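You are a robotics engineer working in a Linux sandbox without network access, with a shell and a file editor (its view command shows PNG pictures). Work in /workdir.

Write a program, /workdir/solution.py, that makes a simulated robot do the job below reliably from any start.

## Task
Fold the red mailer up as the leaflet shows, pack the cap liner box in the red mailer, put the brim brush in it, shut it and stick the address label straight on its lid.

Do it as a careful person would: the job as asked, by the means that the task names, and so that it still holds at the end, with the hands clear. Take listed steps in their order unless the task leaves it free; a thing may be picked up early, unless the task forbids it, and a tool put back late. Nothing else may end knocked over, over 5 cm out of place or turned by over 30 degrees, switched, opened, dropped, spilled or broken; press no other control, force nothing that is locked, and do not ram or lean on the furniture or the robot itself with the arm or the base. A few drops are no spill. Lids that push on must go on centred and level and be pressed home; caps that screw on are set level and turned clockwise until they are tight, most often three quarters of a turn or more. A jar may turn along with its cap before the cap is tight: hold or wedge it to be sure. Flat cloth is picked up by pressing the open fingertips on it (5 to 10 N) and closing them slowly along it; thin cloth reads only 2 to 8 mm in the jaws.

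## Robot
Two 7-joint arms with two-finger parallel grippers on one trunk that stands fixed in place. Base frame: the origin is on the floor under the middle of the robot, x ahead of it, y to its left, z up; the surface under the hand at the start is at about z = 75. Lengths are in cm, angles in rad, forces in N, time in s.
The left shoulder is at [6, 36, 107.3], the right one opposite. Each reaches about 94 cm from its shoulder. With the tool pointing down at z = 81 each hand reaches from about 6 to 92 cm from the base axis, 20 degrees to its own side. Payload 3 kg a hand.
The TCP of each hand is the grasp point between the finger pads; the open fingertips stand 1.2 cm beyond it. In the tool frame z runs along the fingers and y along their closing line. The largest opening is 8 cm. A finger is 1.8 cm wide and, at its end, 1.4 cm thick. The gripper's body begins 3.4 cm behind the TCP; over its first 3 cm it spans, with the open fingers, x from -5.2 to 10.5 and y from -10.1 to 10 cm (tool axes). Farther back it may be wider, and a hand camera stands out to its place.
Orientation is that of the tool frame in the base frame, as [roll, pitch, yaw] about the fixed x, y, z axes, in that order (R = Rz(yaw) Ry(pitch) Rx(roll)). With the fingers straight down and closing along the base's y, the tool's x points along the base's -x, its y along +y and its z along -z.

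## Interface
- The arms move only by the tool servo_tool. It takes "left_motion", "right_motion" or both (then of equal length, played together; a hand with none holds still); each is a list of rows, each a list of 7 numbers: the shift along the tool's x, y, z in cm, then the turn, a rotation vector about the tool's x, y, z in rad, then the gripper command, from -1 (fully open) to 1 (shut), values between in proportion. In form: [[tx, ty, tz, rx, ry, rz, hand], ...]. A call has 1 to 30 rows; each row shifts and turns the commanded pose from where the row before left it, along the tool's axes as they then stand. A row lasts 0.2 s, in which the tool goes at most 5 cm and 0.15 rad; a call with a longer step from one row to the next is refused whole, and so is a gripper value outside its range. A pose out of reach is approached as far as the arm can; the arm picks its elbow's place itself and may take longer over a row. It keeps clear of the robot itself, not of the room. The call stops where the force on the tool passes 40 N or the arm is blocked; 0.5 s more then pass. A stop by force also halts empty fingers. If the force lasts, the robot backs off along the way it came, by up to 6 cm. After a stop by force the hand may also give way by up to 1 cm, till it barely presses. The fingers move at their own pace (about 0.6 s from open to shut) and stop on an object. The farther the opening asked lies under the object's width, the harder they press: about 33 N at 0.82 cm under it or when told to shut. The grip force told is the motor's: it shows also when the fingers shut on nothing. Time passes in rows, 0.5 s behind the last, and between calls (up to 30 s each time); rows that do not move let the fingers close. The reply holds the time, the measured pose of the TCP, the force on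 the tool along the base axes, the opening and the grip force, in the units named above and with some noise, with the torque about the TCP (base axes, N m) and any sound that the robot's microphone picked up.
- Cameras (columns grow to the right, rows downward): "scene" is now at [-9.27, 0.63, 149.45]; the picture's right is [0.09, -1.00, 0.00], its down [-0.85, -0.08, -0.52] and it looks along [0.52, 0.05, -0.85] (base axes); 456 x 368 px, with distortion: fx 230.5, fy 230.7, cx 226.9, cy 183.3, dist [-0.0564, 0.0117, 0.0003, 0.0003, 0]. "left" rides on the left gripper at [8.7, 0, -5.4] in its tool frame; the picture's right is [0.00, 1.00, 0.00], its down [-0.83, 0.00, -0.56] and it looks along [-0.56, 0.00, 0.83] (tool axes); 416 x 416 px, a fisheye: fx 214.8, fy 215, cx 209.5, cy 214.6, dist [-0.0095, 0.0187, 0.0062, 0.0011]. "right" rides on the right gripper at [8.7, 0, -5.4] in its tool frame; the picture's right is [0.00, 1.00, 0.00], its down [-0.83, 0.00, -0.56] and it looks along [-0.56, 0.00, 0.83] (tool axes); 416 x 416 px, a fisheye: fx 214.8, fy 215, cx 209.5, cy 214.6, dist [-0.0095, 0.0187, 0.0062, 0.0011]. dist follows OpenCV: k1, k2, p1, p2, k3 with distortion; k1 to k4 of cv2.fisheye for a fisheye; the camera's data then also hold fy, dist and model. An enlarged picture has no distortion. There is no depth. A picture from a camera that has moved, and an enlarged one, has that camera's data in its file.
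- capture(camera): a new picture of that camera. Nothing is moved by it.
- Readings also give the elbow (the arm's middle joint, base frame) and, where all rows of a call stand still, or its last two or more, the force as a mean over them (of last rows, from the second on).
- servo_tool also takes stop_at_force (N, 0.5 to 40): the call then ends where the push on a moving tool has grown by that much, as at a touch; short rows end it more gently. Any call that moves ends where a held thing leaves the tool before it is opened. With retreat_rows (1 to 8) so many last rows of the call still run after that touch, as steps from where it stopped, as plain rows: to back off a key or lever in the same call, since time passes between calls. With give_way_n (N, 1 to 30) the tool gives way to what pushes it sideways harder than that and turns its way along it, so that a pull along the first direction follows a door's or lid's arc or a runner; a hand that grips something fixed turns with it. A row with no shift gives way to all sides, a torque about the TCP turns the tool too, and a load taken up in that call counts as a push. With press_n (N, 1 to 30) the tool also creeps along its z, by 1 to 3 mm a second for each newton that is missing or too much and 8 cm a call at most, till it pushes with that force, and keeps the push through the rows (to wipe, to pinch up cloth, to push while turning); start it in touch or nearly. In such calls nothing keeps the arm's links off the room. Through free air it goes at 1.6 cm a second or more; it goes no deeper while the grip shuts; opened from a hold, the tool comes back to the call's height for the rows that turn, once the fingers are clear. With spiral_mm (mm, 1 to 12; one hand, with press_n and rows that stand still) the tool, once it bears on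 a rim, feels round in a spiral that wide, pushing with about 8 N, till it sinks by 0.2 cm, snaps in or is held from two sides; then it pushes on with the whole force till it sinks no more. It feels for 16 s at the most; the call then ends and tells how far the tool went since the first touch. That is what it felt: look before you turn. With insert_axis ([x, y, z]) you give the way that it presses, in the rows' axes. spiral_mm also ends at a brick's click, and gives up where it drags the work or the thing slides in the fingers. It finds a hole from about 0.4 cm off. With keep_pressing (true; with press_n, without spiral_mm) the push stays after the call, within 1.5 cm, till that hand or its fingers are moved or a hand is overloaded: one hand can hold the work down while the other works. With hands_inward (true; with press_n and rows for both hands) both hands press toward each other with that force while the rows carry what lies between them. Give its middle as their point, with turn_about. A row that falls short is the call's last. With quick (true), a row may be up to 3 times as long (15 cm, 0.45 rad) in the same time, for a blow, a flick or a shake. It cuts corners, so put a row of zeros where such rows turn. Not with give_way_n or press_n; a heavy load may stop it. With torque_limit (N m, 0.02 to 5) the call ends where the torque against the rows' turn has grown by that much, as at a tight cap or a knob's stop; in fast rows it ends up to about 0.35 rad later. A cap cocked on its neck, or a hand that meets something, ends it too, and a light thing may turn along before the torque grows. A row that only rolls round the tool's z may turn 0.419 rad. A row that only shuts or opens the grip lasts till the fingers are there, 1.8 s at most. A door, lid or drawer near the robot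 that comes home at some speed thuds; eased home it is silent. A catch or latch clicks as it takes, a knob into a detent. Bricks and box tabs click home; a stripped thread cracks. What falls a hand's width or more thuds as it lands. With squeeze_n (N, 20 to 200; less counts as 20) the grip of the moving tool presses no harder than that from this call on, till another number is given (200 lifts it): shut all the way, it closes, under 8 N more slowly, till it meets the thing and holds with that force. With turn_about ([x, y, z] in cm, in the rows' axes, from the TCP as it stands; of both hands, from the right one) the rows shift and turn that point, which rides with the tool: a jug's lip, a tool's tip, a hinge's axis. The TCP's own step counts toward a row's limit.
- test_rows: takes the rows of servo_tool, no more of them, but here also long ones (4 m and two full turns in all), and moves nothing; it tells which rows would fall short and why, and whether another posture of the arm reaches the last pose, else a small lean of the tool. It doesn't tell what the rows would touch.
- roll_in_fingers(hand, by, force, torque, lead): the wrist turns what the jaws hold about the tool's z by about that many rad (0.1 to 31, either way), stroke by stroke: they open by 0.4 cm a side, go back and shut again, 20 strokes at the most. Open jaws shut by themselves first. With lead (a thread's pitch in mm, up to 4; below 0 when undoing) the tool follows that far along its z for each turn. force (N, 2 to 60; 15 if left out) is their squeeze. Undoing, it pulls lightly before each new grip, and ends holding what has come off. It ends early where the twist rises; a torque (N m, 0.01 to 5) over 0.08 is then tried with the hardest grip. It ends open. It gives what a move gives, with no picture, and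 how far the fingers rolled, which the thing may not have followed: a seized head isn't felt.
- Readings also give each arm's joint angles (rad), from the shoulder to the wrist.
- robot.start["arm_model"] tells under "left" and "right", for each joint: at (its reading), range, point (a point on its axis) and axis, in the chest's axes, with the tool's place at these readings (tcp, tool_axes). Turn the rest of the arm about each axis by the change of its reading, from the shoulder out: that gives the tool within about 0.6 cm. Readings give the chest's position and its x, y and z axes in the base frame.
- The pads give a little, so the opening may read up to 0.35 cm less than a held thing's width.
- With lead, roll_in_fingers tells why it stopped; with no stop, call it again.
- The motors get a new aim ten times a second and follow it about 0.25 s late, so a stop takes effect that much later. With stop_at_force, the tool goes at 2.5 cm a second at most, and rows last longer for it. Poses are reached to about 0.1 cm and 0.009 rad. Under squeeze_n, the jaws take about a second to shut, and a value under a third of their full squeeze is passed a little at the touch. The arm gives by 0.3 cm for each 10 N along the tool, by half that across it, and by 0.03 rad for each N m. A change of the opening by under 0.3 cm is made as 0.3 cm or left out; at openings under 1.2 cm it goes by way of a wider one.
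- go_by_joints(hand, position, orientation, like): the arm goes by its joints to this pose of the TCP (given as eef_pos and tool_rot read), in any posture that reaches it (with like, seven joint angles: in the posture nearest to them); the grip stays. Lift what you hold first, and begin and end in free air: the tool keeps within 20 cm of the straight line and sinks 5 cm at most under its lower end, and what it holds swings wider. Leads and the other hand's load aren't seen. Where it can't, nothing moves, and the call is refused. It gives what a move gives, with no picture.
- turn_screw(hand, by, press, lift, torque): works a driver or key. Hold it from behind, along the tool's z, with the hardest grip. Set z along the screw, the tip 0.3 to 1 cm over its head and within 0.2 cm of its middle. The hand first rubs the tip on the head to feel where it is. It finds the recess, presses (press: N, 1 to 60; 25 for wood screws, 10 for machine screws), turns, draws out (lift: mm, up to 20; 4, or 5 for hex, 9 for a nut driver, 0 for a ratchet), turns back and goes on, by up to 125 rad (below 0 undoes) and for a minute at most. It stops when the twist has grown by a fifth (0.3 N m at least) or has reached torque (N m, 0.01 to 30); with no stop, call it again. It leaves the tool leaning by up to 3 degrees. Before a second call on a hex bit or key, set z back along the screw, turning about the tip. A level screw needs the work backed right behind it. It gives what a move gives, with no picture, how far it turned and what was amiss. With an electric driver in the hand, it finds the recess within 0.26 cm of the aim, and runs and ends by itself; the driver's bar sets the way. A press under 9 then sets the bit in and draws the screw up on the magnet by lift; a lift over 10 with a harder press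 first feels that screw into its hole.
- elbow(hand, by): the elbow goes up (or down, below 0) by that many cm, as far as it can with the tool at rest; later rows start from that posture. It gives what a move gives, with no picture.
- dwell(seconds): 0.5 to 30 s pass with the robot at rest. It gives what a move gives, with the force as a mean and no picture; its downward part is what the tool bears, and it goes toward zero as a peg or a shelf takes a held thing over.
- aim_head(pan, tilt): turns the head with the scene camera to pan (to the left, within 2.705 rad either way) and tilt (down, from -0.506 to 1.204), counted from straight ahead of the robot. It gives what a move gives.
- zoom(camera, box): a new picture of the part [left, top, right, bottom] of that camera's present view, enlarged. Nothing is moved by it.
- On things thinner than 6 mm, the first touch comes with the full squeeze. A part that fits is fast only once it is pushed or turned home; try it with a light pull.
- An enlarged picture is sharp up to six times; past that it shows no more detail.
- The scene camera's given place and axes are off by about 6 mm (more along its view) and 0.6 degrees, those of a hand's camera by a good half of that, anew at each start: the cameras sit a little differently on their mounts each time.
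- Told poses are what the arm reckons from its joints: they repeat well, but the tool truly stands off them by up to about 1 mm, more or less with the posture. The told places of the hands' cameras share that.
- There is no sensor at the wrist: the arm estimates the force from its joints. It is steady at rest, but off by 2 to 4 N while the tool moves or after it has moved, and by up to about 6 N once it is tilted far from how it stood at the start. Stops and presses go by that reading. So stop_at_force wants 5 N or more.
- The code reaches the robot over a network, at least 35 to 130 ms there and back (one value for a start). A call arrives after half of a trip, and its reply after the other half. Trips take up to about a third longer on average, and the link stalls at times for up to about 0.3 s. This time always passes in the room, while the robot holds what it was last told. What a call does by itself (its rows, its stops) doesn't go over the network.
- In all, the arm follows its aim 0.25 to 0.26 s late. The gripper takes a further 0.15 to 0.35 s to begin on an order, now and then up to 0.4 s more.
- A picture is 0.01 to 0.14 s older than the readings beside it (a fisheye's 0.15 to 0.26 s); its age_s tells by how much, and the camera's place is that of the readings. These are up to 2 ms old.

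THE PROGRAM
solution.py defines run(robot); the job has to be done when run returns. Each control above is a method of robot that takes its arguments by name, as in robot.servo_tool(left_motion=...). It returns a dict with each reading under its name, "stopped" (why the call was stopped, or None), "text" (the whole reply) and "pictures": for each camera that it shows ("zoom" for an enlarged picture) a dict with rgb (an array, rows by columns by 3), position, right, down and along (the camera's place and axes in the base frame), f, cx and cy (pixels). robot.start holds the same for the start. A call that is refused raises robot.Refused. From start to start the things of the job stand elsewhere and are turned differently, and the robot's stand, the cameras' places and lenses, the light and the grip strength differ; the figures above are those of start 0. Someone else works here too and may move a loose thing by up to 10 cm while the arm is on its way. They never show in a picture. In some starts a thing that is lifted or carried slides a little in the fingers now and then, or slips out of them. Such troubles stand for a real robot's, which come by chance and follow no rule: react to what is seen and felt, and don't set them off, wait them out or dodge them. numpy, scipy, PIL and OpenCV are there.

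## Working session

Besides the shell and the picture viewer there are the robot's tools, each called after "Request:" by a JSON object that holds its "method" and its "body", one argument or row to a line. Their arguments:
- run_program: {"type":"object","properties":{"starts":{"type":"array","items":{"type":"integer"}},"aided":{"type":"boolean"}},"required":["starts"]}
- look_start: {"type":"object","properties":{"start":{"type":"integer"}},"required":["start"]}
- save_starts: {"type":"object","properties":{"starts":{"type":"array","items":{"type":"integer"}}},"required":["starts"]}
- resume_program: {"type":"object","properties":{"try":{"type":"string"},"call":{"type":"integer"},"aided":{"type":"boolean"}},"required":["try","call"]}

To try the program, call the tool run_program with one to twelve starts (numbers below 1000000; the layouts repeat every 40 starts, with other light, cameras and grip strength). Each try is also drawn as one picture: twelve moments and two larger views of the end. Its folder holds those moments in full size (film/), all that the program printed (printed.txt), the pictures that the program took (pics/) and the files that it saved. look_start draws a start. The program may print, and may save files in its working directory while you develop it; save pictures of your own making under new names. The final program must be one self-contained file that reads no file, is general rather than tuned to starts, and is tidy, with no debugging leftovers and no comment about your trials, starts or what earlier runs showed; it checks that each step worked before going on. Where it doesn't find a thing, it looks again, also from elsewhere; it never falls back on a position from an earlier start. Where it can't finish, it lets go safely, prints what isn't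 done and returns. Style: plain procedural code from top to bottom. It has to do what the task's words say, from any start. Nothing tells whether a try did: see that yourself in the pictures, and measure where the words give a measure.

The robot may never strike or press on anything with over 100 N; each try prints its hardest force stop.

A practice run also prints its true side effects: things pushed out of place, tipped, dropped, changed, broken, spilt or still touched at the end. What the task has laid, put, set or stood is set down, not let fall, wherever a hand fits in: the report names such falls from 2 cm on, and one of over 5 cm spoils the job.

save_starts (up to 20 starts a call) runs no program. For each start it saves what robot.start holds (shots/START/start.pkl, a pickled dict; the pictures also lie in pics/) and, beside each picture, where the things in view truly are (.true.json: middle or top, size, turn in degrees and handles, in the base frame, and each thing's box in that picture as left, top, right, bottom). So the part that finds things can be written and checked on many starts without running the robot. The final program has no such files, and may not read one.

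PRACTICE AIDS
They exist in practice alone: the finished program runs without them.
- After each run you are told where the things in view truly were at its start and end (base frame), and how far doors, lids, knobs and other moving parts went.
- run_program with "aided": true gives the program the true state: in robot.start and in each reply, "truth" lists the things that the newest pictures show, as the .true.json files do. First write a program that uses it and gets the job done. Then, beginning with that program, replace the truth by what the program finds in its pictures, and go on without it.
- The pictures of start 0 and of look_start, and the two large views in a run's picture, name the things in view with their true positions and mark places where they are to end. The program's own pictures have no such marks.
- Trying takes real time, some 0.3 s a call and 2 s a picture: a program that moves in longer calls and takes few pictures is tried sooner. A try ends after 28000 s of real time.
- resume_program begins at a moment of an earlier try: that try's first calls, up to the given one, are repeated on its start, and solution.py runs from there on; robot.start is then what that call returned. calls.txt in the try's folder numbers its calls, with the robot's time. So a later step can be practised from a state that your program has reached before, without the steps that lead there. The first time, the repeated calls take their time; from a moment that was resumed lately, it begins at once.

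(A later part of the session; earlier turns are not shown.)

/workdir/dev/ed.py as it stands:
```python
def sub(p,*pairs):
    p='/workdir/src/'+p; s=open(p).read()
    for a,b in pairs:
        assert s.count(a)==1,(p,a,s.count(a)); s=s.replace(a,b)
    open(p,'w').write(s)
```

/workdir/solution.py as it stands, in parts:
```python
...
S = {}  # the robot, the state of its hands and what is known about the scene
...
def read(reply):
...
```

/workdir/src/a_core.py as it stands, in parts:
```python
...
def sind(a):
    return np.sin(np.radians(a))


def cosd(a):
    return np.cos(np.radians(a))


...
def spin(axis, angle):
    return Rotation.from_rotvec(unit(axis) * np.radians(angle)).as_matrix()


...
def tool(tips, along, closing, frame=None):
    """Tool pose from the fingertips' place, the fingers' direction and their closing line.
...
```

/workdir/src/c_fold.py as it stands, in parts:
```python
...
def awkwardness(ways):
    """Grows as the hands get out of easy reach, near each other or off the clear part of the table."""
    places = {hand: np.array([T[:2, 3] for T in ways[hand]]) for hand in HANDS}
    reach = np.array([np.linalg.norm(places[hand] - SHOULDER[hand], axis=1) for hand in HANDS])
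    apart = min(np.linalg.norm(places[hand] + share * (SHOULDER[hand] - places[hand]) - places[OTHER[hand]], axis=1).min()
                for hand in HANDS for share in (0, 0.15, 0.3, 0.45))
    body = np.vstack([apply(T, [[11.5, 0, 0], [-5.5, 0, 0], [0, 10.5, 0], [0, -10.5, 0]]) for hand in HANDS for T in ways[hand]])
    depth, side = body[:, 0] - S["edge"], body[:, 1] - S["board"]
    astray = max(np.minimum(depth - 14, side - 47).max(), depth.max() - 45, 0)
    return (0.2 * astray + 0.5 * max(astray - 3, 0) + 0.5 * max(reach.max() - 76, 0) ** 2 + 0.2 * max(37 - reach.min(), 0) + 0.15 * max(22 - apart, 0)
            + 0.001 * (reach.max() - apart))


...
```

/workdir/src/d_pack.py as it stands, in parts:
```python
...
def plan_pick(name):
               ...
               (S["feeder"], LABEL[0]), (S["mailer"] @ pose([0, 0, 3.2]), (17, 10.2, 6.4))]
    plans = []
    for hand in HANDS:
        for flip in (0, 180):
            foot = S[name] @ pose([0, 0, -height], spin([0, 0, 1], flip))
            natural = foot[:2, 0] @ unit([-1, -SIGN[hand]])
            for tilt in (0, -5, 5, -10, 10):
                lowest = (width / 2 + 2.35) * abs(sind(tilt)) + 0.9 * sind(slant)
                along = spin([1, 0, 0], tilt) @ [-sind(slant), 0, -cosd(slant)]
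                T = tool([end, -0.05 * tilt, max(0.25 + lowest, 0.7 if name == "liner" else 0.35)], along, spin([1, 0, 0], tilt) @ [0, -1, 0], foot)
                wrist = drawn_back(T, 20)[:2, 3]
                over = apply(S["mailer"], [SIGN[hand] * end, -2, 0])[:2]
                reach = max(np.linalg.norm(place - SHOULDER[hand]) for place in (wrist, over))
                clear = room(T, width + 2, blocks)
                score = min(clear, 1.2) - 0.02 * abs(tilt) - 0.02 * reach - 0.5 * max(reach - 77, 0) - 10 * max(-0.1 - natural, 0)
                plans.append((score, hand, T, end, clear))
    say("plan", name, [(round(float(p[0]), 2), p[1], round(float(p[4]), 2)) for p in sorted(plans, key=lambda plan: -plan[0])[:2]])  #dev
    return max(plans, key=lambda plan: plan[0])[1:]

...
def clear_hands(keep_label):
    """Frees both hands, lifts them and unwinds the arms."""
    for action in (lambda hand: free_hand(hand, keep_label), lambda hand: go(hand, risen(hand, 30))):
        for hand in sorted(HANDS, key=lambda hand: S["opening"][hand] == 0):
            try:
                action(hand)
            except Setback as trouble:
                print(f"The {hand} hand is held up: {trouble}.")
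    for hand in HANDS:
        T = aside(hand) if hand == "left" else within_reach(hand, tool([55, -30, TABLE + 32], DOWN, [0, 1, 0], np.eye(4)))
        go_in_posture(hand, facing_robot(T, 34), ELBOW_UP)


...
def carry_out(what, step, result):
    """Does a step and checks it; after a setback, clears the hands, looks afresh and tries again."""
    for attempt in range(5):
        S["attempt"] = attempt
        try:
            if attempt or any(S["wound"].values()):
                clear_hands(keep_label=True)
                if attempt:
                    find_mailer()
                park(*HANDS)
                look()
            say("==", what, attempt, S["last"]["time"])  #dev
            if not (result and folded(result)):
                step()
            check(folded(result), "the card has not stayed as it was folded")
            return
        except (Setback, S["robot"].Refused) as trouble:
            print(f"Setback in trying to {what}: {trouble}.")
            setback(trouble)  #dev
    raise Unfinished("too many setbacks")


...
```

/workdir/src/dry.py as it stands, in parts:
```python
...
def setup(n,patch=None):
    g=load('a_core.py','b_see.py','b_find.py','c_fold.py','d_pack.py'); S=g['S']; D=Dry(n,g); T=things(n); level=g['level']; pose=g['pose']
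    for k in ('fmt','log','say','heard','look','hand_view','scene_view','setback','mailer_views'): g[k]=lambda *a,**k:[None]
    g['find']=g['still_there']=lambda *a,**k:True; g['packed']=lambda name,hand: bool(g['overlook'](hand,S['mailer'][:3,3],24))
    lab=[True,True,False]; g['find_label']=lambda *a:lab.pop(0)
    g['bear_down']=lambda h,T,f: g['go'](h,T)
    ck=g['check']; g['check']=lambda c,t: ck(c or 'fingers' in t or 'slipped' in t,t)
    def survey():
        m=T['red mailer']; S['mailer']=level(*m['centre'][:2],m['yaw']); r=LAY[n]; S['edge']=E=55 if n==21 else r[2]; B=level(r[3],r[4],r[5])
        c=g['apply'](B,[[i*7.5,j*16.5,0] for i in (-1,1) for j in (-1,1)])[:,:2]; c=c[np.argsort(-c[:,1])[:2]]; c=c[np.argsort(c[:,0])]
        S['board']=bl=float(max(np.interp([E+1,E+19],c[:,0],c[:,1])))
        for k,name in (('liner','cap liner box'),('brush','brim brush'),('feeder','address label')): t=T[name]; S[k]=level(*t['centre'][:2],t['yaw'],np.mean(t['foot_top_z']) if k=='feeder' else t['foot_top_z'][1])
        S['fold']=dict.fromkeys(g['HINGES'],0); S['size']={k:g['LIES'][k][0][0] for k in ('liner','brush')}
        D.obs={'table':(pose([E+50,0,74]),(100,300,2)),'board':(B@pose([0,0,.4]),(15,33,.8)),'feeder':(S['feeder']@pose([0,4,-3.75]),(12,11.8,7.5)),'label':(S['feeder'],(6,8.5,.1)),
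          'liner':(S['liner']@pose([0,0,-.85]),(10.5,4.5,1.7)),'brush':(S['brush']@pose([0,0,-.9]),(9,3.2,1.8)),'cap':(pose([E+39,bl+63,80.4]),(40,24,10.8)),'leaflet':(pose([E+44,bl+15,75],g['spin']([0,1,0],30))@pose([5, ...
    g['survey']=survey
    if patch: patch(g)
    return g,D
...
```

```bash
cd /workdir; sed -n '/--- resumed/,$p' runs/097_start63/log.txt | cut -c1-200 | head -20; grep -n "down\]" runs/094_start48/log.txt | cut -c1-40;  sed -n 349,353p runs/094_start48/calls.txt
```

```text
--- resumed
[hold] #482 R[7.7,-0.0,7.2] f[2,-2,20] w7.0 d[-0.11,-0.17]-0.3 
[scooped] #486 L[-3.6,11.4,16.5] f[-1,1,5] w0.29 d[-0.11,-0.07]-0.3 B=89 lid=-43 tuck=44 
  look #495 q0.90 e[0.1,0.0]0 lid=-55 tuck=63 Lf=89(-10) Lb=89(-9) Rb=90(-10) 
  look #500 q0.95 e[0.2,-0.2]1 Lf=89(-11) Lb=89(-9) Rb=90(-9) 
[hold] #504 R[7.6,0.0,7.2] f[-0,-0,21] w7.0 d[-0.16,-0.16]-0.5 
[l65] #508 L[0.5,-1.3,7.4] f[-1,-1,4] w5.56 R[7.7,0.1,7.3] f[-0,2,22] w7.0 d[-0.15,-0.06]-0.5 lid=64 tuck=115 
[l75] #509 L[0.5,-3.3,7.3] f[-0,-2,1] w7.59 R[7.7,0.0,7.3] f[0,1,22] w7.0 d[-0.16,-0.16]-0.5 B=91 lid=74 tuck=102 
[press] #510 L[0.5,-3.5,6.2] f[-1,-4,13] w7.54 R[7.7,0.1,7.2] f[0,2,22] w7.0 d[-0.16,-0.16]-0.5 lid=92 tuck=88 
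  look #517 q0.97 e[0.1,-0.0]1 Lf=89(-9) Rb=90(-10) 
  look #530 q0.97 e[0.1,0.0]1 lid=92(+6) Lf=89(-9) Rb=90(-10) 
== stick the label on 0 883.7
  look #534 q0.97 e[0.1,-0.0]1 lid=92(+6) Lf=89(-9) Rb=90(-11) 
  found #534 label q0.01 [-36.17,-11.58,-1.70]27.0
  found #539 label q0.87 [0.23,0.12,0.18]0.5
  found #544 label q0.82 [0.23,0.00,0.18]0.5
[nipped] #547 R[35.3,10.9,9.3] f[0,3,8] w0.04 d[-0.00,-0.07]-0.5 
[peeled] #549 R[35.1,9.2,22.3] f[-0,1,-2] w0.04 d[-0.00,-0.07]-0.5 
  found #552 label q0.24 [0.64,4.61,-11.52]-2.0
  look #557 q0.95 e[0.1,-0.2]1 lid=92(+4) Lf=89(-10) 
83:[down] #323 R[3.8,0.3,3.9] f[1,-1,2] 
143:[down] #460 R[-0.1,0.4,2.8] f[-0,1,6
349 582.6 s servo_tool
350 584.5 s servo_tool
351 586.8 s servo_tool
352 588.4 s dwell
353 589.6 s servo_tool
```

```bash
cd /workdir; echo 'REPLAY=("094_start48", 352)' > /tmp/x3.py; cd src; ./mk /tmp/x3.py; tail -2 ../solution.py
```

```text
        say("END", " ".join(f"{ABB[k]}={v:.0f}" for k, v in true_folds().items()))
REPLAY=("094_start48", 352)
```

Request:
{"method": "resume_program", "body": {
  "try": "094_start48",
  "call": 352,
  "aided": true
}}

```text
start 48: the program ran to its end; ended at 807 s after 127 calls; force stops 0; side effects: none; picture: runs/098_start48/film.png
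truly, at the start (base frame, cm): red mailer middle [59.4, 11.0, 75.1], turned -77.0 degrees; cap liner box middle [59.0, -28.5, 76.6], turned -84.0 degrees; red mailer inside top [59.7, 11.1, 75.3], turned -77.0 degrees; brim brush middle [51.6, -29.2, 76.7], turned -84.0 degrees; address label middle [70.0, -27.4, 83.3], turned -84.0 degrees; red mailer back wall middle [67.1, 12.8, 75.1], turned to -0.0 degrees (shut 90.0, open 0.0); red mailer front wall middle [51.7, 9.1, 75.1], turned to 0.0 degrees (shut 90.0, open 0.0); red mailer right outer wall middle [62.0, -0.1, 75.1], turned to -0.0 degrees (shut 90.0, open 0.0); parcel board middle [64.5, -28.0, 75.4], turned -84.0 degrees; red mailer right back ear middle [69.3, 2.9, 75.1], turned to 0.0 degrees (shut 90.0, open 0.0); red mailer left outer wall middle [56.7, 22.1, 75.1], turned to -0.0 degrees (shut 90.0, open 0.0); red mailer right front ear middle [54.1, -0.7, 75.1], turned to -0.0 degrees (shut 90.0, open 0.0); red mailer left back ear middle [64.6, 22.6, 75.1], turned to 0.0 degrees (shut 90.0, open 0.0); red mailer left front ear middle [49.4, 19.0, 75.1], turned to -0.0 degrees (shut 90.0, open 0.0); red mailer right wall top middle [62.8, -3.4, 75.1], turned to -0.0 degrees (shut 90.0, open 0.0); label feeder middle [74.0, -27.0, 79.5], turned -84.0 degrees
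truly, at the end (base frame, cm): red mailer middle [52.3, 7.3, 75.1], turned -86.0 degrees; address label middle [52.7, 4.7, 81.2], turned -85.0 degrees; red mailer left wall top middle [51.7, 15.3, 81.3], turned to 84.5 degrees (shut 90.0, open 0.0); red mailer right wall top middle [52.9, -0.7, 81.2], turned to 94.8 degrees (shut 90.0, open 0.0); red mailer right outer wall middle [53.0, -1.0, 78.2], turned to 89.6 degrees (shut 90.0, open 0.0); red mailer left outer wall middle [51.7, 15.7, 78.2], turned to 89.6 degrees (shut 90.0, open 0.0); red mailer right lid wing middle [53.0, 0.2, 78.8], turned to 91.3 degrees (shut 90.0, open 0.0); red mailer left inner wall middle [51.7, 15.0, 78.3], turned to 94.7 degrees (shut 90.0, open 0.0); red mailer right inner wall middle [52.9, -0.3, 78.2], turned to 84.5 degrees (shut 90.0, open 0.0); red mailer lid middle [52.3, 7.3, 81.0], turned to 91.5 degrees (shut 90.0, open 0.0); red mailer front wall middle [47.4, 7.0, 78.2], turned to 89.2 degrees (shut 90.0, open 0.0); red mailer tuck flap middle [47.7, 7.0, 78.1], turned to 88.1 degrees (shut 90.0, open 0.0); red mailer back wall middle [57.1, 7.7, 78.2], turned to 91.3 degrees (shut 90.0, open 0.0); parcel board middle [64.6, -27.9, 75.4], turned -85.0 degrees; label feeder middle [74.2, -27.0, 79.5], turned -85.0 degrees; box lid middle [81.3, 45.8, 85.0], turned -88.0 degrees
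truly, parts that move: red mailer back wall turns from 90 (shut) to 0 (open) degrees: -0 at the start, -0 to 151.7 on the way, 91.3 at the end; red mailer front wall turns from 90 (shut) to 0 (open) degrees: 0 at the start, 0 to 146.8 on the way, 89.2 at the end; red mailer right outer wall turns from 90 (shut) to 0 (open) degrees: -0 at the start, -0.7 to 90.4 on the way, 89.6 at the end; red mailer right back ear turns from 90 (shut) to 0 (open) degrees: 0 at the start, -38.7 to 144.3 on the way, 89.4 at the end; red mailer left outer wall turns from 90 (shut) to 0 (open) degrees: -0 at the start, -1.5 to 90.4 on the way, 89.6 at the end; red mailer right front ear turns from 90 (shut) to 0 (open) degrees: -0 at the start, -23.6 to 151.6 on the way, 89.4 at the end; red mailer left back ear turns from 90 (shut) to 0 (open) degrees: 0 at the start, -38.7 to 147.7 on the way, 89.4 at the end; red mailer left front ear turns from 90 (shut) to 0 (open) degrees: -0 at the start, -23.6 to 149.6 on the way, 89.4 at the end
Setback in trying to put the brim brush in: the brush has slipped out.
The mailer is folded, packed, shut and labelled.
```

```bash
cd /workdir; sed -n '/--- resumed/,$p' runs/098_start48/log.txt | cut -c1-200 | head -50
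```

```text
--- resumed
SETBACK #352 the brush has slipped out check_load:154 < move:209 < go:217 < travel:235
[state] #352 L[-31.2,-1.8,26.0] f[1,-2,0] w8.01 R[7.7,-1.3,11.9] f[-1,-0,-3] w0.0 d[-0.05,-0.13]-0.1 
  look #365 q0.97 e[0.1,0.0]-0 
  look #370 q0.95 e[0.1,0.0]-0 Lf=89(-8) 
== put the brim brush in 1 637.7
  packed? brush 0.89 0.04 0.87
   match brush False (9, 3.2, 1.8) 0.41 False
   match brush False (9, 3.2, 1.8) 0.79 False
  found #378 brush q0.79 [-0.04,-0.00,0.00]-0.5
plan brush [(-0.68, 'right', 0.76), (-0.94, 'left', 0.61)]
  found #383 brush q0.76 [-0.24,-0.08,0.00]0.5
  found #386 brush q0.73 [-0.20,-0.00,0.00]-3.0
[gripped] #389 R[13.5,1.9,0.6] f[-0,-0,-2] w3.2 d[0.02,-0.12]0.1 
  look #396 q0.95 e[0.1,0.0]0 Lf=89(-11) 
[down] #398 R[-0.1,0.4,2.7] f[-1,-1,5] w3.17 d[-0.09,-0.04]-0.2 
  packed? brush 0.65 0.17 0.49
  look #409 q0.97 e[0.2,0.0]-0 Lf=89(-11) 
== shut the mailer 0 693.4
  look #414 q0.98 e[0.2,-0.0]0 Lf=89(-11) 
[hold] #418 R[7.8,0.1,7.1] f[2,-1,15] w6.94 d[-0.05,-0.16]-0.1 
[l65] #422 L[0.5,-1.4,7.4] f[2,-3,2] w5.64 R[7.8,0.1,7.1] f[3,-2,15] w6.94 d[-0.04,-0.06]-0.1 lid=66 tuck=112 
[l75] #423 L[0.5,-3.3,7.4] f[2,2,2] w7.33 R[7.8,0.1,7.1] f[3,-2,16] w6.94 d[-0.05,-0.16]-0.1 lid=73 tuck=103 
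[press] #424 L[0.5,-3.5,6.2] f[-2,-3,7] w7.59 R[7.8,0.1,7.1] f[3,-2,15] w6.94 d[-0.05,-0.16]-0.1 lid=92 tuck=88 
  look #431 q0.99 e[0.2,-0.0]0 Lf=89(-11) 
== stick the label on 0 735.4
  look #435 q0.99 e[0.2,-0.0]0 lid=92(+7) Lf=89(-12) Rb=90(-10) 
  found #435 label q-0.00 [-33.84,-9.68,-1.70]-15.5
  found #440 label q0.86 [0.21,0.07,0.18]-1.0
  found #445 label q0.81 [0.05,0.03,0.18]-1.0
[nipped] #448 R[36.1,13.1,9.3] f[-2,7,6] w0.05 d[-0.04,-0.15]-0.0 
[peeled] #450 R[36.1,11.4,22.2] f[1,0,-1] w0.05 d[-0.04,-0.15]-0.0 
  found #453 label q0.23 [0.27,4.47,-11.52]-1.5
  look #458 q0.95 e[0.1,-0.0]0 
[pin] #463 L[2.2,3.1,6.8] f[-1,-5,12] w0.0 R[2.8,-2.3,7.8] f[0,3,-1] w0.05 d[-0.01,-0.08]-0.4 
  look #479 q0.90 e[0.2,0.1]0 lid=92(+5) Lf=89(-9) 
  found #479 label q0.51 [-0.04,0.15,0.40]-1.2
END liner [0.54,0.56,2.00] -2.0
END brush [0.04,0.60,3.80] 1.0
END label [2.62,0.22,6.20] 1.0
END F=89 B=91 lid=92 tuck=88 Lw=91 Lf=89 Lb=89 Lo=90 Lt=84 Li=95 Rw=91 Rf=89 Rb=89 Ro=90 Rt=95 Ri=84
```

```bash
cd /workdir/dev; python - <<'E'
from ed import sub
sub('d_pack.py',
('''            except Setback as trouble:
                print(f"The {hand} hand is held up''','''            except (Setback, S["robot"].Refused) as trouble:
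                print(f"The {hand} hand is held up'''))
E
cd ../src; ./mkfinal; cd ..; grep -nE "#dev|say\(|log\(|TRUTH|truth|open\(|pickle|seen\(|found\(" solution.py; python -m pyflakes solution.py 2>/dev/null; awk 'length>140' solution.py | wc -l; python - <<'E'
import re
s=open('/workdir/solution.py').read()
print(len(re.findall(r'\n\n\n\n',s)))
for f in re.findall(r'^def (\w+)',s,re.M):
    if len(re.findall(r'\b'+f+r'\b',s))<2: print('unused',f)
for f in re.findall(r'^([A-Z_]+) =',s,re.M):
    if len(re.findall(r'\b'+f+r'\b',s))<2: print('unused',f)
E
awk 'length>140 {print FILENAME": "FNR": "length}' src/[a-d]*.py; grep -n "#" solution.py | grep -v -- "-----" | cut -c1-170
```

```text
undefined set() unused {'run'}
twice set()
 1793 10530 80203 ../solution.py
2
1
src/c_fold.py: 43: 150
src/d_pack.py: 45: 148
src/dry.py: 11: 181
src/dry.py: 15: 210
src/dry.py: 20: 142
src/dry.py: 32: 164
src/dry.py: 45: 147
src/dry.py: 48: 144
src/dry.py: 53: 146
src/dry.py: 63: 141
src/dry.py: 66: 213
src/dry.py: 68: 181
src/dry.py: 69: 239
src/dry.py: 77: 204
src/dry.py: 91: 146
src/dry.py: 96: 144
21:ELBOW_UP = [0.0, 0.0, 0.0, 2.2, 0.0, 1.0, 0.0]  # joint angles of either arm
22:ELBOW_OUT = [-0.7, 0.6, 0.9, 2.2, -1.7, 0.7, 0.3]  # of the right arm: keeps its wrist bent while it points ahead
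24:S = {}  # the robot, the state of its hands and what is known about the scene
678:HUES = np.float32([[0.58, 0.58, 0.58], [1.8, 0, -1.8], [-0.8, 1.6, -0.8]]).T  # brightness, and colour with more weight
687:# The ways in which each thing can lie, the usual one first: its size and its layers.
1467:    S["fold"]["back"] = 90.5  # the latched side walls hold it square
1745:STEPS = [  # what is to be done, how, and the range of angles in which it leaves hinges
```

```bash
cd /workdir/dev; python - <<'E'
from ed import sub
sub('c_fold.py',
('''    return (0.2 * astray + 0.5 * max(astray - 3, 0) + 0.5 * max(reach.max() - 76, 0) ** 2 + 0.2 * max(37 - reach.min(), 0) + 0.15 * max(22 - apart, 0)
            + 0.001 * (reach.max() - apart))''',
'''    return (0.2 * astray + 0.5 * max(astray - 3, 0) + 0.5 * max(reach.max() - 76, 0) ** 2 + 0.2 * max(37 - reach.min(), 0)
            + 0.15 * max(22 - apart, 0) + 0.001 * (reach.max() - apart))'''))
sub('d_pack.py',
('''                along = spin([1, 0, 0], tilt) @ [-sind(slant), 0, -cosd(slant)]
                T = tool([end, -0.05 * tilt, max(0.25 + lowest, 0.7 if name == "liner" else 0.35)], along, spin([1, 0, 0], tilt) @ [0, -1, 0], foot)
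''','''                along, closing = np.array([[-sind(slant), 0, -cosd(slant)], [0, -1, 0]]) @ spin([1, 0, 0], tilt).T
                T = tool([end, -0.05 * tilt, max(0.25 + lowest, 0.7 if name == "liner" else 0.35)], along, closing, foot)
'''))
s=open('/workdir/src/a_core.py').read().rstrip('\n')+'\n'; open('/workdir/src/a_core.py','w').write(s)
for f in ('b_see','b_find','c_fold','d_pack'):
    p=f'/workdir/src/{f}.py'; s='\n\n'+open(p).read().strip('\n')+'\n'; open(p,'w').write(s)
E
cd ../src; ./mkfinal; python - <<'E'
import re
s=open('/workdir/solution.py').read(); print(len(re.findall(r'\n\n\n\n',s)))
E
cp ../solution.py ../dev/final1.py
```

```text
undefined set() unused {'run'}
twice set()
 1793 10527 80211 ../solution.py
0
```

Request:
{"method": "run_program", "body": {
  "starts": [200,201,202,203,204,205,206,207,208,209,210,211]
}}

```text
start 200: the program ran to its end; ended at 745 s after 482 calls; force stops 0; side effects: none; picture: runs/099_start200/film.png
truly, at the start (base frame, cm): red mailer middle [61.0, 16.4, 75.1], turned -125.0 degrees; cap liner box middle [55.3, -15.3, 76.6], turned -86.0 degrees; red mailer inside top [61.4, 16.2, 75.3], turned -125.0 degrees; brim brush middle [47.8, -15.8, 76.7], turned -86.0 degrees; address label middle [66.3, -14.6, 83.3], turned -86.0 degrees; label feeder middle [70.3, -14.4, 79.5], turned -86.0 degrees; red mailer left outer wall middle [67.5, 25.8, 75.1], turned to -0.0 degrees (shut 90.0, open 0.0); red mailer left front ear middle [60.3, 29.2, 75.1], turned to -0.0 degrees (shut 90.0, open 0.0); red mailer front wall middle [54.5, 20.9, 75.1], turned to 0.0 degrees (shut 90.0, open 0.0); red mailer left wall top middle [69.4, 28.6, 75.1], turned to -0.0 degrees (shut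 90.0, open 0.0); parcel board middle [60.8, -15.0, 75.4], turned -86.0 degrees; red mailer left back ear middle [73.2, 20.3, 75.1], turned to 0.0 degrees (shut 90.0, open 0.0); red mailer back wall middle [67.6, 11.9, 75.1], turned to -0.0 degrees (shut 90.0, open 0.0); red mailer left inner wall middle [71.3, 31.3, 75.1], turned to -0.0 degrees (shut 90.0, open 0.0); red mailer right front ear middle [48.9, 12.5, 75.1], turned to -0.0 degrees (shut 90.0, open 0.0); red mailer right outer wall middle [54.6, 7.0, 75.1], turned to -0.0 degrees (shut 90.0, open 0.0)
truly, at the end (base frame, cm): address label middle [51.1, 16.6, 81.2], turned -89.0 degrees; red mailer left wall top middle [50.8, 27.3, 81.3], turned to 90.2 degrees (shut 90.0, open 0.0); red mailer right wall top middle [51.1, 11.2, 81.2], turned to 94.8 degrees (shut 90.0, open 0.0); red mailer right front ear middle [48.3, 11.2, 78.1], turned to 89.4 degrees (shut 90.0, open 0.0); red mailer left outer wall middle [50.8, 27.6, 78.2], turned to 89.5 degrees (shut 90.0, open 0.0); red mailer right outer wall middle [51.1, 10.9, 78.2], turned to 89.6 degrees (shut 90.0, open 0.0); red mailer right lid wing middle [51.2, 12.1, 78.8], turned to 91.0 degrees (shut 90.0, open 0.0); red mailer left inner wall middle [50.9, 26.9, 78.3], turned to 89.1 degrees (shut 90.0, open 0.0); red mailer right inner wall middle [51.1, 11.6, 78.2], turned to 84.5 degrees (shut 90.0, open 0.0); red mailer lid middle [51.0, 19.2, 81.0], turned to 91.5 degrees (shut 90.0, open 0.0); red mailer front wall middle [46.0, 19.2, 78.2], turned to 89.2 degrees (shut 90.0, open 0.0); red mailer tuck flap middle [46.3, 19.2, 78.1], turned to 88.1 degrees (shut 90.0, open 0.0); red mailer back wall middle [55.8, 19.3, 78.2], turned to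 91.3 degrees (shut 90.0, open 0.0); parcel board middle [60.7, -15.0, 75.4], turned -86.0 degrees; label feeder middle [70.3, -14.4, 79.5], turned -86.0 degrees; box lid middle [76.3, 55.8, 85.0], turned -88.0 degrees
truly, parts that move: red mailer left outer wall turns from 90 (shut) to 0 (open) degrees: -0 at the start, -1.2 to 90.4 on the way, 89.5 at the end; red mailer left front ear turns from 90 (shut) to 0 (open) degrees: -0 at the start, -23.7 to 151.9 on the way, 89.4 at the end; red mailer front wall turns from 90 (shut) to 0 (open) degrees: 0 at the start, 0 to 146.8 on the way, 89.2 at the end; red mailer left wall top turns from 90 (shut) to 0 (open) degrees: -0 at the start, -0 to 97 on the way, 90.2 at the end; red mailer left back ear turns from 90 (shut) to 0 (open) degrees: 0 at the start, -40.8 to 148 on the way, 89.4 at the end; red mailer back wall turns from 90 (shut) to 0 (open) degrees: -0 at the start, -0.1 to 152.3 on the way, 91.3 at the end; red mailer left inner wall turns from 90 (shut) to 0 (open) degrees: -0 at the start, -0 to 107.7 on the way, 89.1 at the end; red mailer right front ear turns from 90 (shut) to 0 (open) degrees: -0 at the start, -23.7 to 152.5 on the way, 89.4 at the end
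The mailer is folded, packed, shut and labelled.

start 201: the program ran to its end; ended at 717 s after 449 calls; force stops 0; side effects: none; picture: runs/099_start201/film.png
truly, at the start (base frame, cm): red mailer middle [60.9, 20.9, 75.1], turned -103.0 degrees; cap liner box middle [62.8, -11.9, 76.6], turned -74.0 degrees; red mailer inside top [61.3, 20.8, 75.3], turned -103.0 degrees; brim brush middle [55.6, -13.9, 76.7], turned -74.0 degrees; address label middle [73.4, -8.8, 83.3], turned -74.0 degrees; red mailer left front ear middle [55.6, 32.5, 75.1], turned to -0.0 degrees (shut 90.0, open 0.0); red mailer front wall middle [53.2, 22.7, 75.1], turned to 0.0 degrees (shut 90.0, open 0.0); red mailer left outer wall middle [63.5, 32.0, 75.1], turned to -0.0 degrees (shut 90.0, open 0.0); red mailer left wall top middle [64.2, 35.3, 75.1], turned to -0.0 degrees (shut 90.0, open 0.0); red mailer left inner wall middle [65.0, 38.5, 75.1], turned to -0.0 degrees (shut 90.0, open 0.0); parcel board middle [68.1, -10.4, 75.4], turned -74.0 degrees; red mailer right front ear middle [51.0, 12.8, 75.1], turned to -0.0 degrees (shut 90.0, open 0.0); red mailer left back ear middle [70.8, 29.0, 75.1], turned to 0.0 degrees (shut 90.0, open 0.0); red mailer right inner wall middle [56.8, 3.3, 75.1], turned to -0.0 degrees (shut 90.0, open 0.0); red mailer back wall middle [68.6, 19.1, 75.1], turned to -0.0 degrees (shut 90.0, open 0.0); red mailer right outer wall middle [58.3, 9.8, 75.1], turned to -0.0 degrees (shut 90.0, open 0.0)
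truly, at the end (base frame, cm): address label middle [52.2, 20.2, 81.2], turned -90.0 degrees; red mailer left wall top middle [52.1, 30.9, 81.3], turned to 88.1 degrees (shut 90.0, open 0.0); red mailer right wall top middle [52.1, 14.8, 81.2], turned to 94.8 degrees (shut 90.0, open 0.0); red mailer left outer wall middle [52.1, 31.2, 78.2], turned to 89.5 degrees (shut 90.0, open 0.0); red mailer right outer wall middle [52.1, 14.5, 78.2], turned to 89.6 degrees (shut 90.0, open 0.0); red mailer right lid wing middle [52.3, 15.7, 78.8], turned to 91.7 degrees (shut 90.0, open 0.0); red mailer left inner wall middle [52.1, 30.5, 78.3], turned to 91.2 degrees (shut 90.0, open 0.0); red mailer right inner wall middle [52.1, 15.2, 78.2], turned to 84.6 degrees (shut 90.0, open 0.0); red mailer lid middle [52.1, 22.8, 81.0], turned to 91.5 degrees (shut 90.0, open 0.0); red mailer front wall middle [47.1, 22.8, 78.2], turned to 89.2 degrees (shut 90.0, open 0.0); red mailer tuck flap middle [47.4, 22.8, 78.1], turned to 88.1 degrees (shut 90.0, open 0.0); red mailer back wall middle [56.9, 22.8, 78.2], turned to 91.2 degrees (shut 90.0, open 0.0); parcel board middle [68.1, -10.4, 75.4], turned -74.0 degrees; label feeder middle [77.3, -7.8, 79.5], turned -74.0 degrees; box lid middle [81.3, 60.8, 85.0], turned -88.0 degrees; baseball cap middle [82.2, 61.4, 79.9], its own corners [[67.3, 67.9, 76.5], [68.3, 53.0, 76.3], [89.3, 53.8, 76.5], [95.0, 70.7, 81.2]], 68% lying open
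truly, parts that move: red mailer left front ear turns from 90 (shut) to 0 (open) degrees: -0 at the start, -23.4 to 149.9 on the way, 89.4 at the end; red mailer front wall turns from 90 (shut) to 0 (open) degrees: 0 at the start, 0 to 146.7 on the way, 89.2 at the end; red mailer left outer wall turns from 90 (shut) to 0 (open) degrees: -0 at the start, -0 to 90.4 on the way, 89.5 at the end; red mailer left wall top turns from 90 (shut) to 0 (open) degrees: -0 at the start, -0 to 97.8 on the way, 88.1 at the end; red mailer left inner wall turns from 90 (shut) to 0 (open) degrees: -0 at the start, -0 to 101.7 on the way, 91.2 at the end; red mailer right front ear turns from 90 (shut) to 0 (open) degrees: -0 at the start, -23.4 to 152.4 on the way, 89.4 at the end; red mailer left back ear turns from 90 (shut) to 0 (open) degrees: 0 at the start, -44.6 to 149.2 on the way, 89.4 at the end; red mailer right inner wall turns from 90 (shut) to 0 (open) degrees: -0 at the start, -0 to 109.1 on the way, 84.6 at the end
The mailer is folded, packed, shut and labelled.

start 202: the program ran to its end; ended at 730 s after 426 calls; force stops 0; side effects: none; picture: runs/099_start202/film.png
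truly, at the start (base frame, cm): red mailer middle [63.2, 31.0, 75.1], turned -79.0 degrees; cap liner box middle [62.2, -3.2, 76.6], turned -84.0 degrees; red mailer inside top [63.6, 31.1, 75.3], turned -79.0 degrees; brim brush middle [54.8, -4.0, 76.7], turned -84.0 degrees; address label middle [73.2, -1.9, 83.3], turned -84.0 degrees; red mailer front wall middle [55.4, 29.5, 75.1], turned to 0.0 degrees (shut 90.0, open 0.0); red mailer left front ear middle [53.5, 39.4, 75.1], turned to -0.0 degrees (shut 90.0, open 0.0); red mailer right front ear middle [57.5, 19.5, 75.1], turned to -0.0 degrees (shut 90.0, open 0.0); red mailer left outer wall middle [60.9, 42.2, 75.1], turned to -0.0 degrees (shut 90.0, open 0.0); red mailer right outer wall middle [65.4, 19.8, 75.1], turned to -0.0 degrees (shut 90.0, open 0.0); red mailer left wall top middle [60.3, 45.5, 75.1], turned to -0.0 degrees (shut 90.0, open 0.0); red mailer right wall top middle [66.1, 16.5, 75.1], turned to -0.0 degrees (shut 90.0, open 0.0); red mailer back wall middle [71.0, 32.6, 75.1], turned to -0.0 degrees (shut 90.0, open 0.0); red mailer left inner wall middle [59.6, 48.7, 75.1], turned to -0.0 degrees (shut 90.0, open 0.0); red mailer left back ear middle [68.8, 42.5, 75.1], turned to 0.0 degrees (shut 90.0, open 0.0); red mailer right inner wall middle [66.7, 13.3, 75.1], turned to -0.0 degrees (shut 90.0, open 0.0)
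truly, at the end (base frame, cm): address label middle [50.9, 28.3, 81.2], turned -87.0 degrees; red mailer left wall top middle [50.6, 38.9, 81.3], turned to 90.2 degrees (shut 90.0, open 0.0); red mailer right wall top middle [51.1, 22.9, 81.2], turned to 94.3 degrees (shut 90.0, open 0.0); red mailer left outer wall middle [50.6, 39.3, 78.2], turned to 89.5 degrees (shut 90.0, open 0.0); red mailer right outer wall middle [51.1, 22.6, 78.2], turned to 89.6 degrees (shut 90.0, open 0.0); red mailer left inner wall middle [50.6, 38.6, 78.3], turned to 89.1 degrees (shut 90.0, open 0.0); red mailer right lid wing middle [51.2, 23.8, 78.8], turned to 90.6 degrees (shut 90.0, open 0.0); red mailer right inner wall middle [51.1, 23.3, 78.2], turned to 85.0 degrees (shut 90.0, open 0.0); red mailer lid middle [50.9, 30.9, 81.0], turned to 91.5 degrees (shut 90.0, open 0.0); red mailer front wall middle [45.9, 30.8, 78.2], turned to 89.2 degrees (shut 90.0, open 0.0); red mailer tuck flap middle [46.2, 30.8, 78.1], turned to 88.1 degrees (shut 90.0, open 0.0); red mailer back wall middle [55.7, 31.1, 78.2], turned to 91.2 degrees (shut 90.0, open 0.0); parcel board middle [67.7, -2.5, 75.4], turned -84.0 degrees; label feeder middle [77.3, -1.5, 79.5], turned -84.0 degrees; box lid middle [81.3, 65.8, 85.0], turned -88.0 degrees; baseball cap middle [82.2, 66.4, 79.9], its own corners [[67.3, 73.0, 76.5], [68.3, 58.0, 76.3], [89.3, 58.8, 76.5], [95.0, 75.7, 81.2]], 68% lying open
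truly, parts that move: red mailer front wall turns from 90 (shut) to 0 (open) degrees: 0 at the start, 0 to 147 on the way, 89.2 at the end; red mailer left front ear turns from 90 (shut) to 0 (open) degrees: -0 at the start, -24.2 to 153.5 on the way, 89.4 at the end; red mailer right front ear turns from 90 (shut) to 0 (open) degrees: -0 at the start, -24.2 to 153.6 on the way, 89.4 at the end; red mailer left outer wall turns from 90 (shut) to 0 (open) degrees: -0 at the start, -1.8 to 90.4 on the way, 89.5 at the end; red mailer right outer wall turns from 90 (shut) to 0 (open) degrees: -0 at the start, -0.4 to 90.4 on the way, 89.6 at the end; red mailer left wall top turns from 90 (shut) to 0 (open) degrees: -0 at the start, -0 to 98.2 on the way, 90.2 at the end; red mailer right wall top turns from 90 (shut) to 0 (open) degrees: -0 at the start, -0.2 to 98.2 on the way, 94.3 at the end; red mailer back wall turns from 90 (shut) to 0 (open) degrees: -0 at the start, -1 to 154.6 on the way, 91.2 at the end
The mailer is folded, packed, shut and labelled.

start 203: the program ran to its end; ended at 757 s after 457 calls; force stops 0; side effects: none; picture: runs/099_start203/film.png
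truly, at the start (base frame, cm): red mailer middle [49.7, 20.3, 75.1], turned -111.0 degrees; cap liner box middle [52.3, -9.6, 76.6], turned -84.0 degrees; red mailer inside top [50.1, 20.2, 75.3], turned -111.0 degrees; brim brush middle [44.9, -10.4, 76.7], turned -84.0 degrees; address label middle [63.3, -8.4, 83.3], turned -84.0 degrees; red mailer left wall top middle [55.1, 34.1, 75.1], turned to -0.0 degrees (shut 90.0, open 0.0); red mailer left inner wall middle [56.4, 37.2, 75.1], turned to -0.0 degrees (shut 90.0, open 0.0); red mailer left outer wall middle [53.9, 30.9, 75.1], turned to -0.0 degrees (shut 90.0, open 0.0); red mailer left back ear middle [60.7, 26.9, 75.1], turned to 0.0 degrees (shut 90.0, open 0.0); label feeder middle [67.3, -8.0, 79.5], turned -84.0 degrees; red mailer left front ear middle [46.2, 32.6, 75.1], turned to -0.0 degrees (shut 90.0, open 0.0); red mailer left lid wing middle [67.8, 23.3, 75.1], turned to 0.0 degrees (shut 90.0, open 0.0); parcel board middle [57.8, -9.0, 75.4], turned -84.0 degrees; red mailer back wall middle [57.1, 17.4, 75.1], turned to -0.0 degrees (shut 90.0, open 0.0); box lid middle [71.3, 60.8, 85.0], turned -88.0 degrees; red mailer front wall middle [42.4, 23.2, 75.1], turned to 0.0 degrees (shut 90.0, open 0.0)
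truly, at the end (base frame, cm): address label middle [51.2, 21.8, 81.2], turned -89.0 degrees; red mailer right wall top middle [51.1, 16.3, 81.2], turned to 94.8 degrees (shut 90.0, open 0.0); red mailer left wall top middle [50.8, 32.3, 81.3], turned to 89.9 degrees (shut 90.0, open 0.0); red mailer right front ear middle [48.3, 16.3, 78.1], turned to 89.4 degrees (shut 90.0, open 0.0); red mailer right outer wall middle [51.1, 16.0, 78.2], turned to 89.6 degrees (shut 90.0, open 0.0); red mailer right lid wing middle [51.2, 17.1, 78.8], turned to 90.2 degrees (shut 90.0, open 0.0); red mailer left outer wall middle [50.8, 32.7, 78.2], turned to 89.5 degrees (shut 90.0, open 0.0); red mailer right inner wall middle [51.1, 16.7, 78.2], turned to 84.5 degrees (shut 90.0, open 0.0); red mailer left inner wall middle [50.8, 32.0, 78.3], turned to 89.4 degrees (shut 90.0, open 0.0); red mailer lid middle [51.0, 24.3, 81.0], turned to 91.5 degrees (shut 90.0, open 0.0); red mailer front wall middle [46.0, 24.2, 78.2], turned to 89.2 degrees (shut 90.0, open 0.0); red mailer tuck flap middle [46.3, 24.2, 78.1], turned to 88.1 degrees (shut 90.0, open 0.0); red mailer back wall middle [55.8, 24.4, 78.2], turned to 91.2 degrees (shut 90.0, open 0.0); parcel board middle [57.8, -9.0, 75.4], turned -84.0 degrees; label feeder middle [67.3, -8.0, 79.5], turned -84.0 degrees; box lid middle [71.5, 60.9, 85.0], turned -88.0 degrees
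truly, parts that move: red mailer left wall top turns from 90 (shut) to 0 (open) degrees: -0 at the start, -0 to 97.6 on the way, 89.9 at the end; red mailer left inner wall turns from 90 (shut) to 0 (open) degrees: -0 at the start, -0 to 109.4 on the way, 89.4 at the end; red mailer left outer wall turns from 90 (shut) to 0 (open) degrees: -0 at the start, -0.2 to 90.4 on the way, 89.5 at the end; red mailer left back ear turns from 90 (shut) to 0 (open) degrees: 0 at the start, -49.5 to 147.1 on the way, 89.4 at the end; red mailer left front ear turns from 90 (shut) to 0 (open) degrees: -0 at the start, -23.6 to 150.8 on the way, 89.4 at the end; red mailer left lid wing turns from 90 (shut) to 0 (open) degrees: 0 at the start, 0 to 158.2 on the way, 91.5 at the end; red mailer back wall turns from 90 (shut) to 0 (open) degrees: -0 at the start, -0.1 to 154.7 on the way, 91.2 at the end; red mailer front wall turns from 90 (shut) to 0 (open) degrees: 0 at the start, 0 to 146.8 on the way, 89.2 at the end
The mailer is folded, packed, shut and labelled.

start 204: the program ran to its end; ended at 625 s after 358 calls; force stops 0; side effects: none; picture: runs/099_start204/film.png
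truly, at the start (base frame, cm): red mailer middle [54.2, 22.5, 75.1], turned -65.0 degrees; cap liner box middle [52.6, -12.3, 76.6], turned -90.0 degrees; red mailer inside top [54.5, 22.6, 75.3], turned -65.0 degrees; brim brush middle [45.1, -12.3, 76.7], turned -90.0 degrees; address label middle [63.6, -12.3, 83.3], turned -90.0 degrees; red mailer back wall middle [61.4, 25.9, 75.1], turned to -0.0 degrees (shut 90.0, open 0.0); label feeder middle [67.7, -12.2, 79.5], turned -90.0 degrees; red mailer left outer wall middle [49.3, 32.8, 75.1], turned to -0.0 degrees (shut 90.0, open 0.0); red mailer left back ear middle [56.9, 35.0, 75.1], turned to 0.0 degrees (shut 90.0, open 0.0); red mailer front wall middle [47.0, 19.1, 75.1], turned to 0.0 degrees (shut 90.0, open 0.0); parcel board middle [58.1, -12.3, 75.4], turned -90.0 degrees; red mailer left wall top middle [47.8, 35.8, 75.1], turned to -0.0 degrees (shut 90.0, open 0.0); red mailer left front ear middle [42.8, 28.3, 75.1], turned to -0.0 degrees (shut 90.0, open 0.0); red mailer lid middle [68.4, 29.2, 75.1], turned to -0.0 degrees (shut 90.0, open 0.0); red mailer right back ear middle [65.5, 16.7, 75.1], turned to 0.0 degrees (shut 90.0, open 0.0); red mailer right outer wall middle [59.0, 12.2, 75.1], turned to -0.0 degrees (shut 90.0, open 0.0)
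truly, at the end (base frame, cm): red mailer middle [50.4, 22.3, 75.2], turned -90.0 degrees; cap liner box middle [59.3, -14.4, 76.6], turned -86.0 degrees; red mailer inside top [50.8, 22.3, 75.3], turned -90.0 degrees; brim brush middle [45.1, -12.3, 76.7], turned -90.0 degrees; address label middle [63.6, -12.3, 83.3], turned -90.0 degrees; red mailer left lid wing middle [58.0, 29.4, 85.7], turned to 91.3 degrees (shut 90.0, open 0.0); red mailer left wall top middle [50.4, 30.3, 81.3], turned to 90.0 degrees (shut 90.0, open 0.0); cap brush middle [70.9, -32.8, 76.6], turned -62.0 degrees; label feeder middle [67.7, -12.2, 79.5], turned -90.0 degrees; parcel board middle [58.1, -12.3, 75.4], turned -90.0 degrees; red mailer left outer wall middle [50.4, 30.6, 78.2], turned to 89.5 degrees (shut 90.0, open 0.0); box lid middle [76.3, 60.8, 85.0], turned -88.0 degrees; red mailer left front ear middle [47.6, 30.3, 78.1], turned to 89.4 degrees (shut 90.0, open 0.0); red mailer left inner wall middle [50.4, 29.9, 78.3], turned to 89.3 degrees (shut 90.0, open 0.0); red mailer left back ear middle [53.2, 30.3, 78.1], turned to 89.4 degrees (shut 90.0, open 0.0); red mailer tuck flap middle [63.4, 22.3, 89.3], turned to 52.0 degrees (shut 90.0, open 0.0)
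truly, parts that move: red mailer back wall turns from 90 (shut) to 0 (open) degrees: -0 at the start, -0 to 151.5 on the way, 89.2 at the end; red mailer left outer wall turns from 90 (shut) to 0 (open) degrees: -0 at the start, -0.3 to 90.4 on the way, 89.5 at the end; red mailer left back ear turns from 90 (shut) to 0 (open) degrees: 0 at the start, -38.2 to 148.7 on the way, 89.4 at the end; red mailer front wall turns from 90 (shut) to 0 (open) degrees: 0 at the start, 0 to 144 on the way, 89.8 at the end; red mailer left wall top turns from 90 (shut) to 0 (open) degrees: -0 at the start, -0.2 to 97.2 on the way, 90 at the end; red mailer left front ear turns from 90 (shut) to 0 (open) degrees: -0 at the start, -16.3 to 148.1 on the way, 89.4 at the end; red mailer lid turns from 90 (shut) to 0 (open) degrees: -0 at the start, -75.6 to 10.4 on the way, -55 at the end; red mailer right back ear turns from 90 (shut) to 0 (open) degrees: 0 at the start, -38.2 to 147.3 on the way, 89.4 at the end
Setback in trying to pack the cap liner box: the liner has been moved.
Stopped: the liner cannot be found. Not done: pack the cap liner box; put the brim brush in; shut the mailer; stick the label on.

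start 205: the program ran to its end; ended at 745 s after 470 calls; force stops 0; side effects: none; picture: runs/099_start205/film.png
truly, at the start (base frame, cm): red mailer middle [55.2, 20.4, 75.1], turned -86.0 degrees; cap liner box middle [57.8, -15.7, 76.6], turned -77.0 degrees; red mailer inside top [55.6, 20.4, 75.3], turned -86.0 degrees; brim brush middle [50.5, -17.4, 76.7], turned -77.0 degrees; address label middle [68.6, -13.2, 83.3], turned -77.0 degrees; red mailer left back ear middle [62.2, 31.1, 75.1], turned to 0.0 degrees (shut 90.0, open 0.0); parcel board middle [63.2, -14.5, 75.4], turned -77.0 degrees; red mailer left outer wall middle [54.3, 31.8, 75.1], turned to -0.0 degrees (shut 90.0, open 0.0); red mailer back wall middle [63.1, 21.0, 75.1], turned to -0.0 degrees (shut 90.0, open 0.0); red mailer left wall top middle [54.1, 35.2, 75.1], turned to -0.0 degrees (shut 90.0, open 0.0); red mailer left lid wing middle [70.1, 31.0, 75.1], turned to 0.0 degrees (shut 90.0, open 0.0); label feeder middle [72.5, -12.2, 79.5], turned -77.0 degrees; red mailer lid middle [70.9, 21.6, 75.1], turned to -0.0 degrees (shut 90.0, open 0.0); red mailer left inner wall middle [53.8, 38.4, 75.1], turned to -0.0 degrees (shut 90.0, open 0.0); red mailer left front ear middle [46.6, 29.9, 75.1], turned to -0.0 degrees (shut 90.0, open 0.0); red mailer right inner wall middle [56.5, 2.4, 75.1], turned to -0.0 degrees (shut 90.0, open 0.0)
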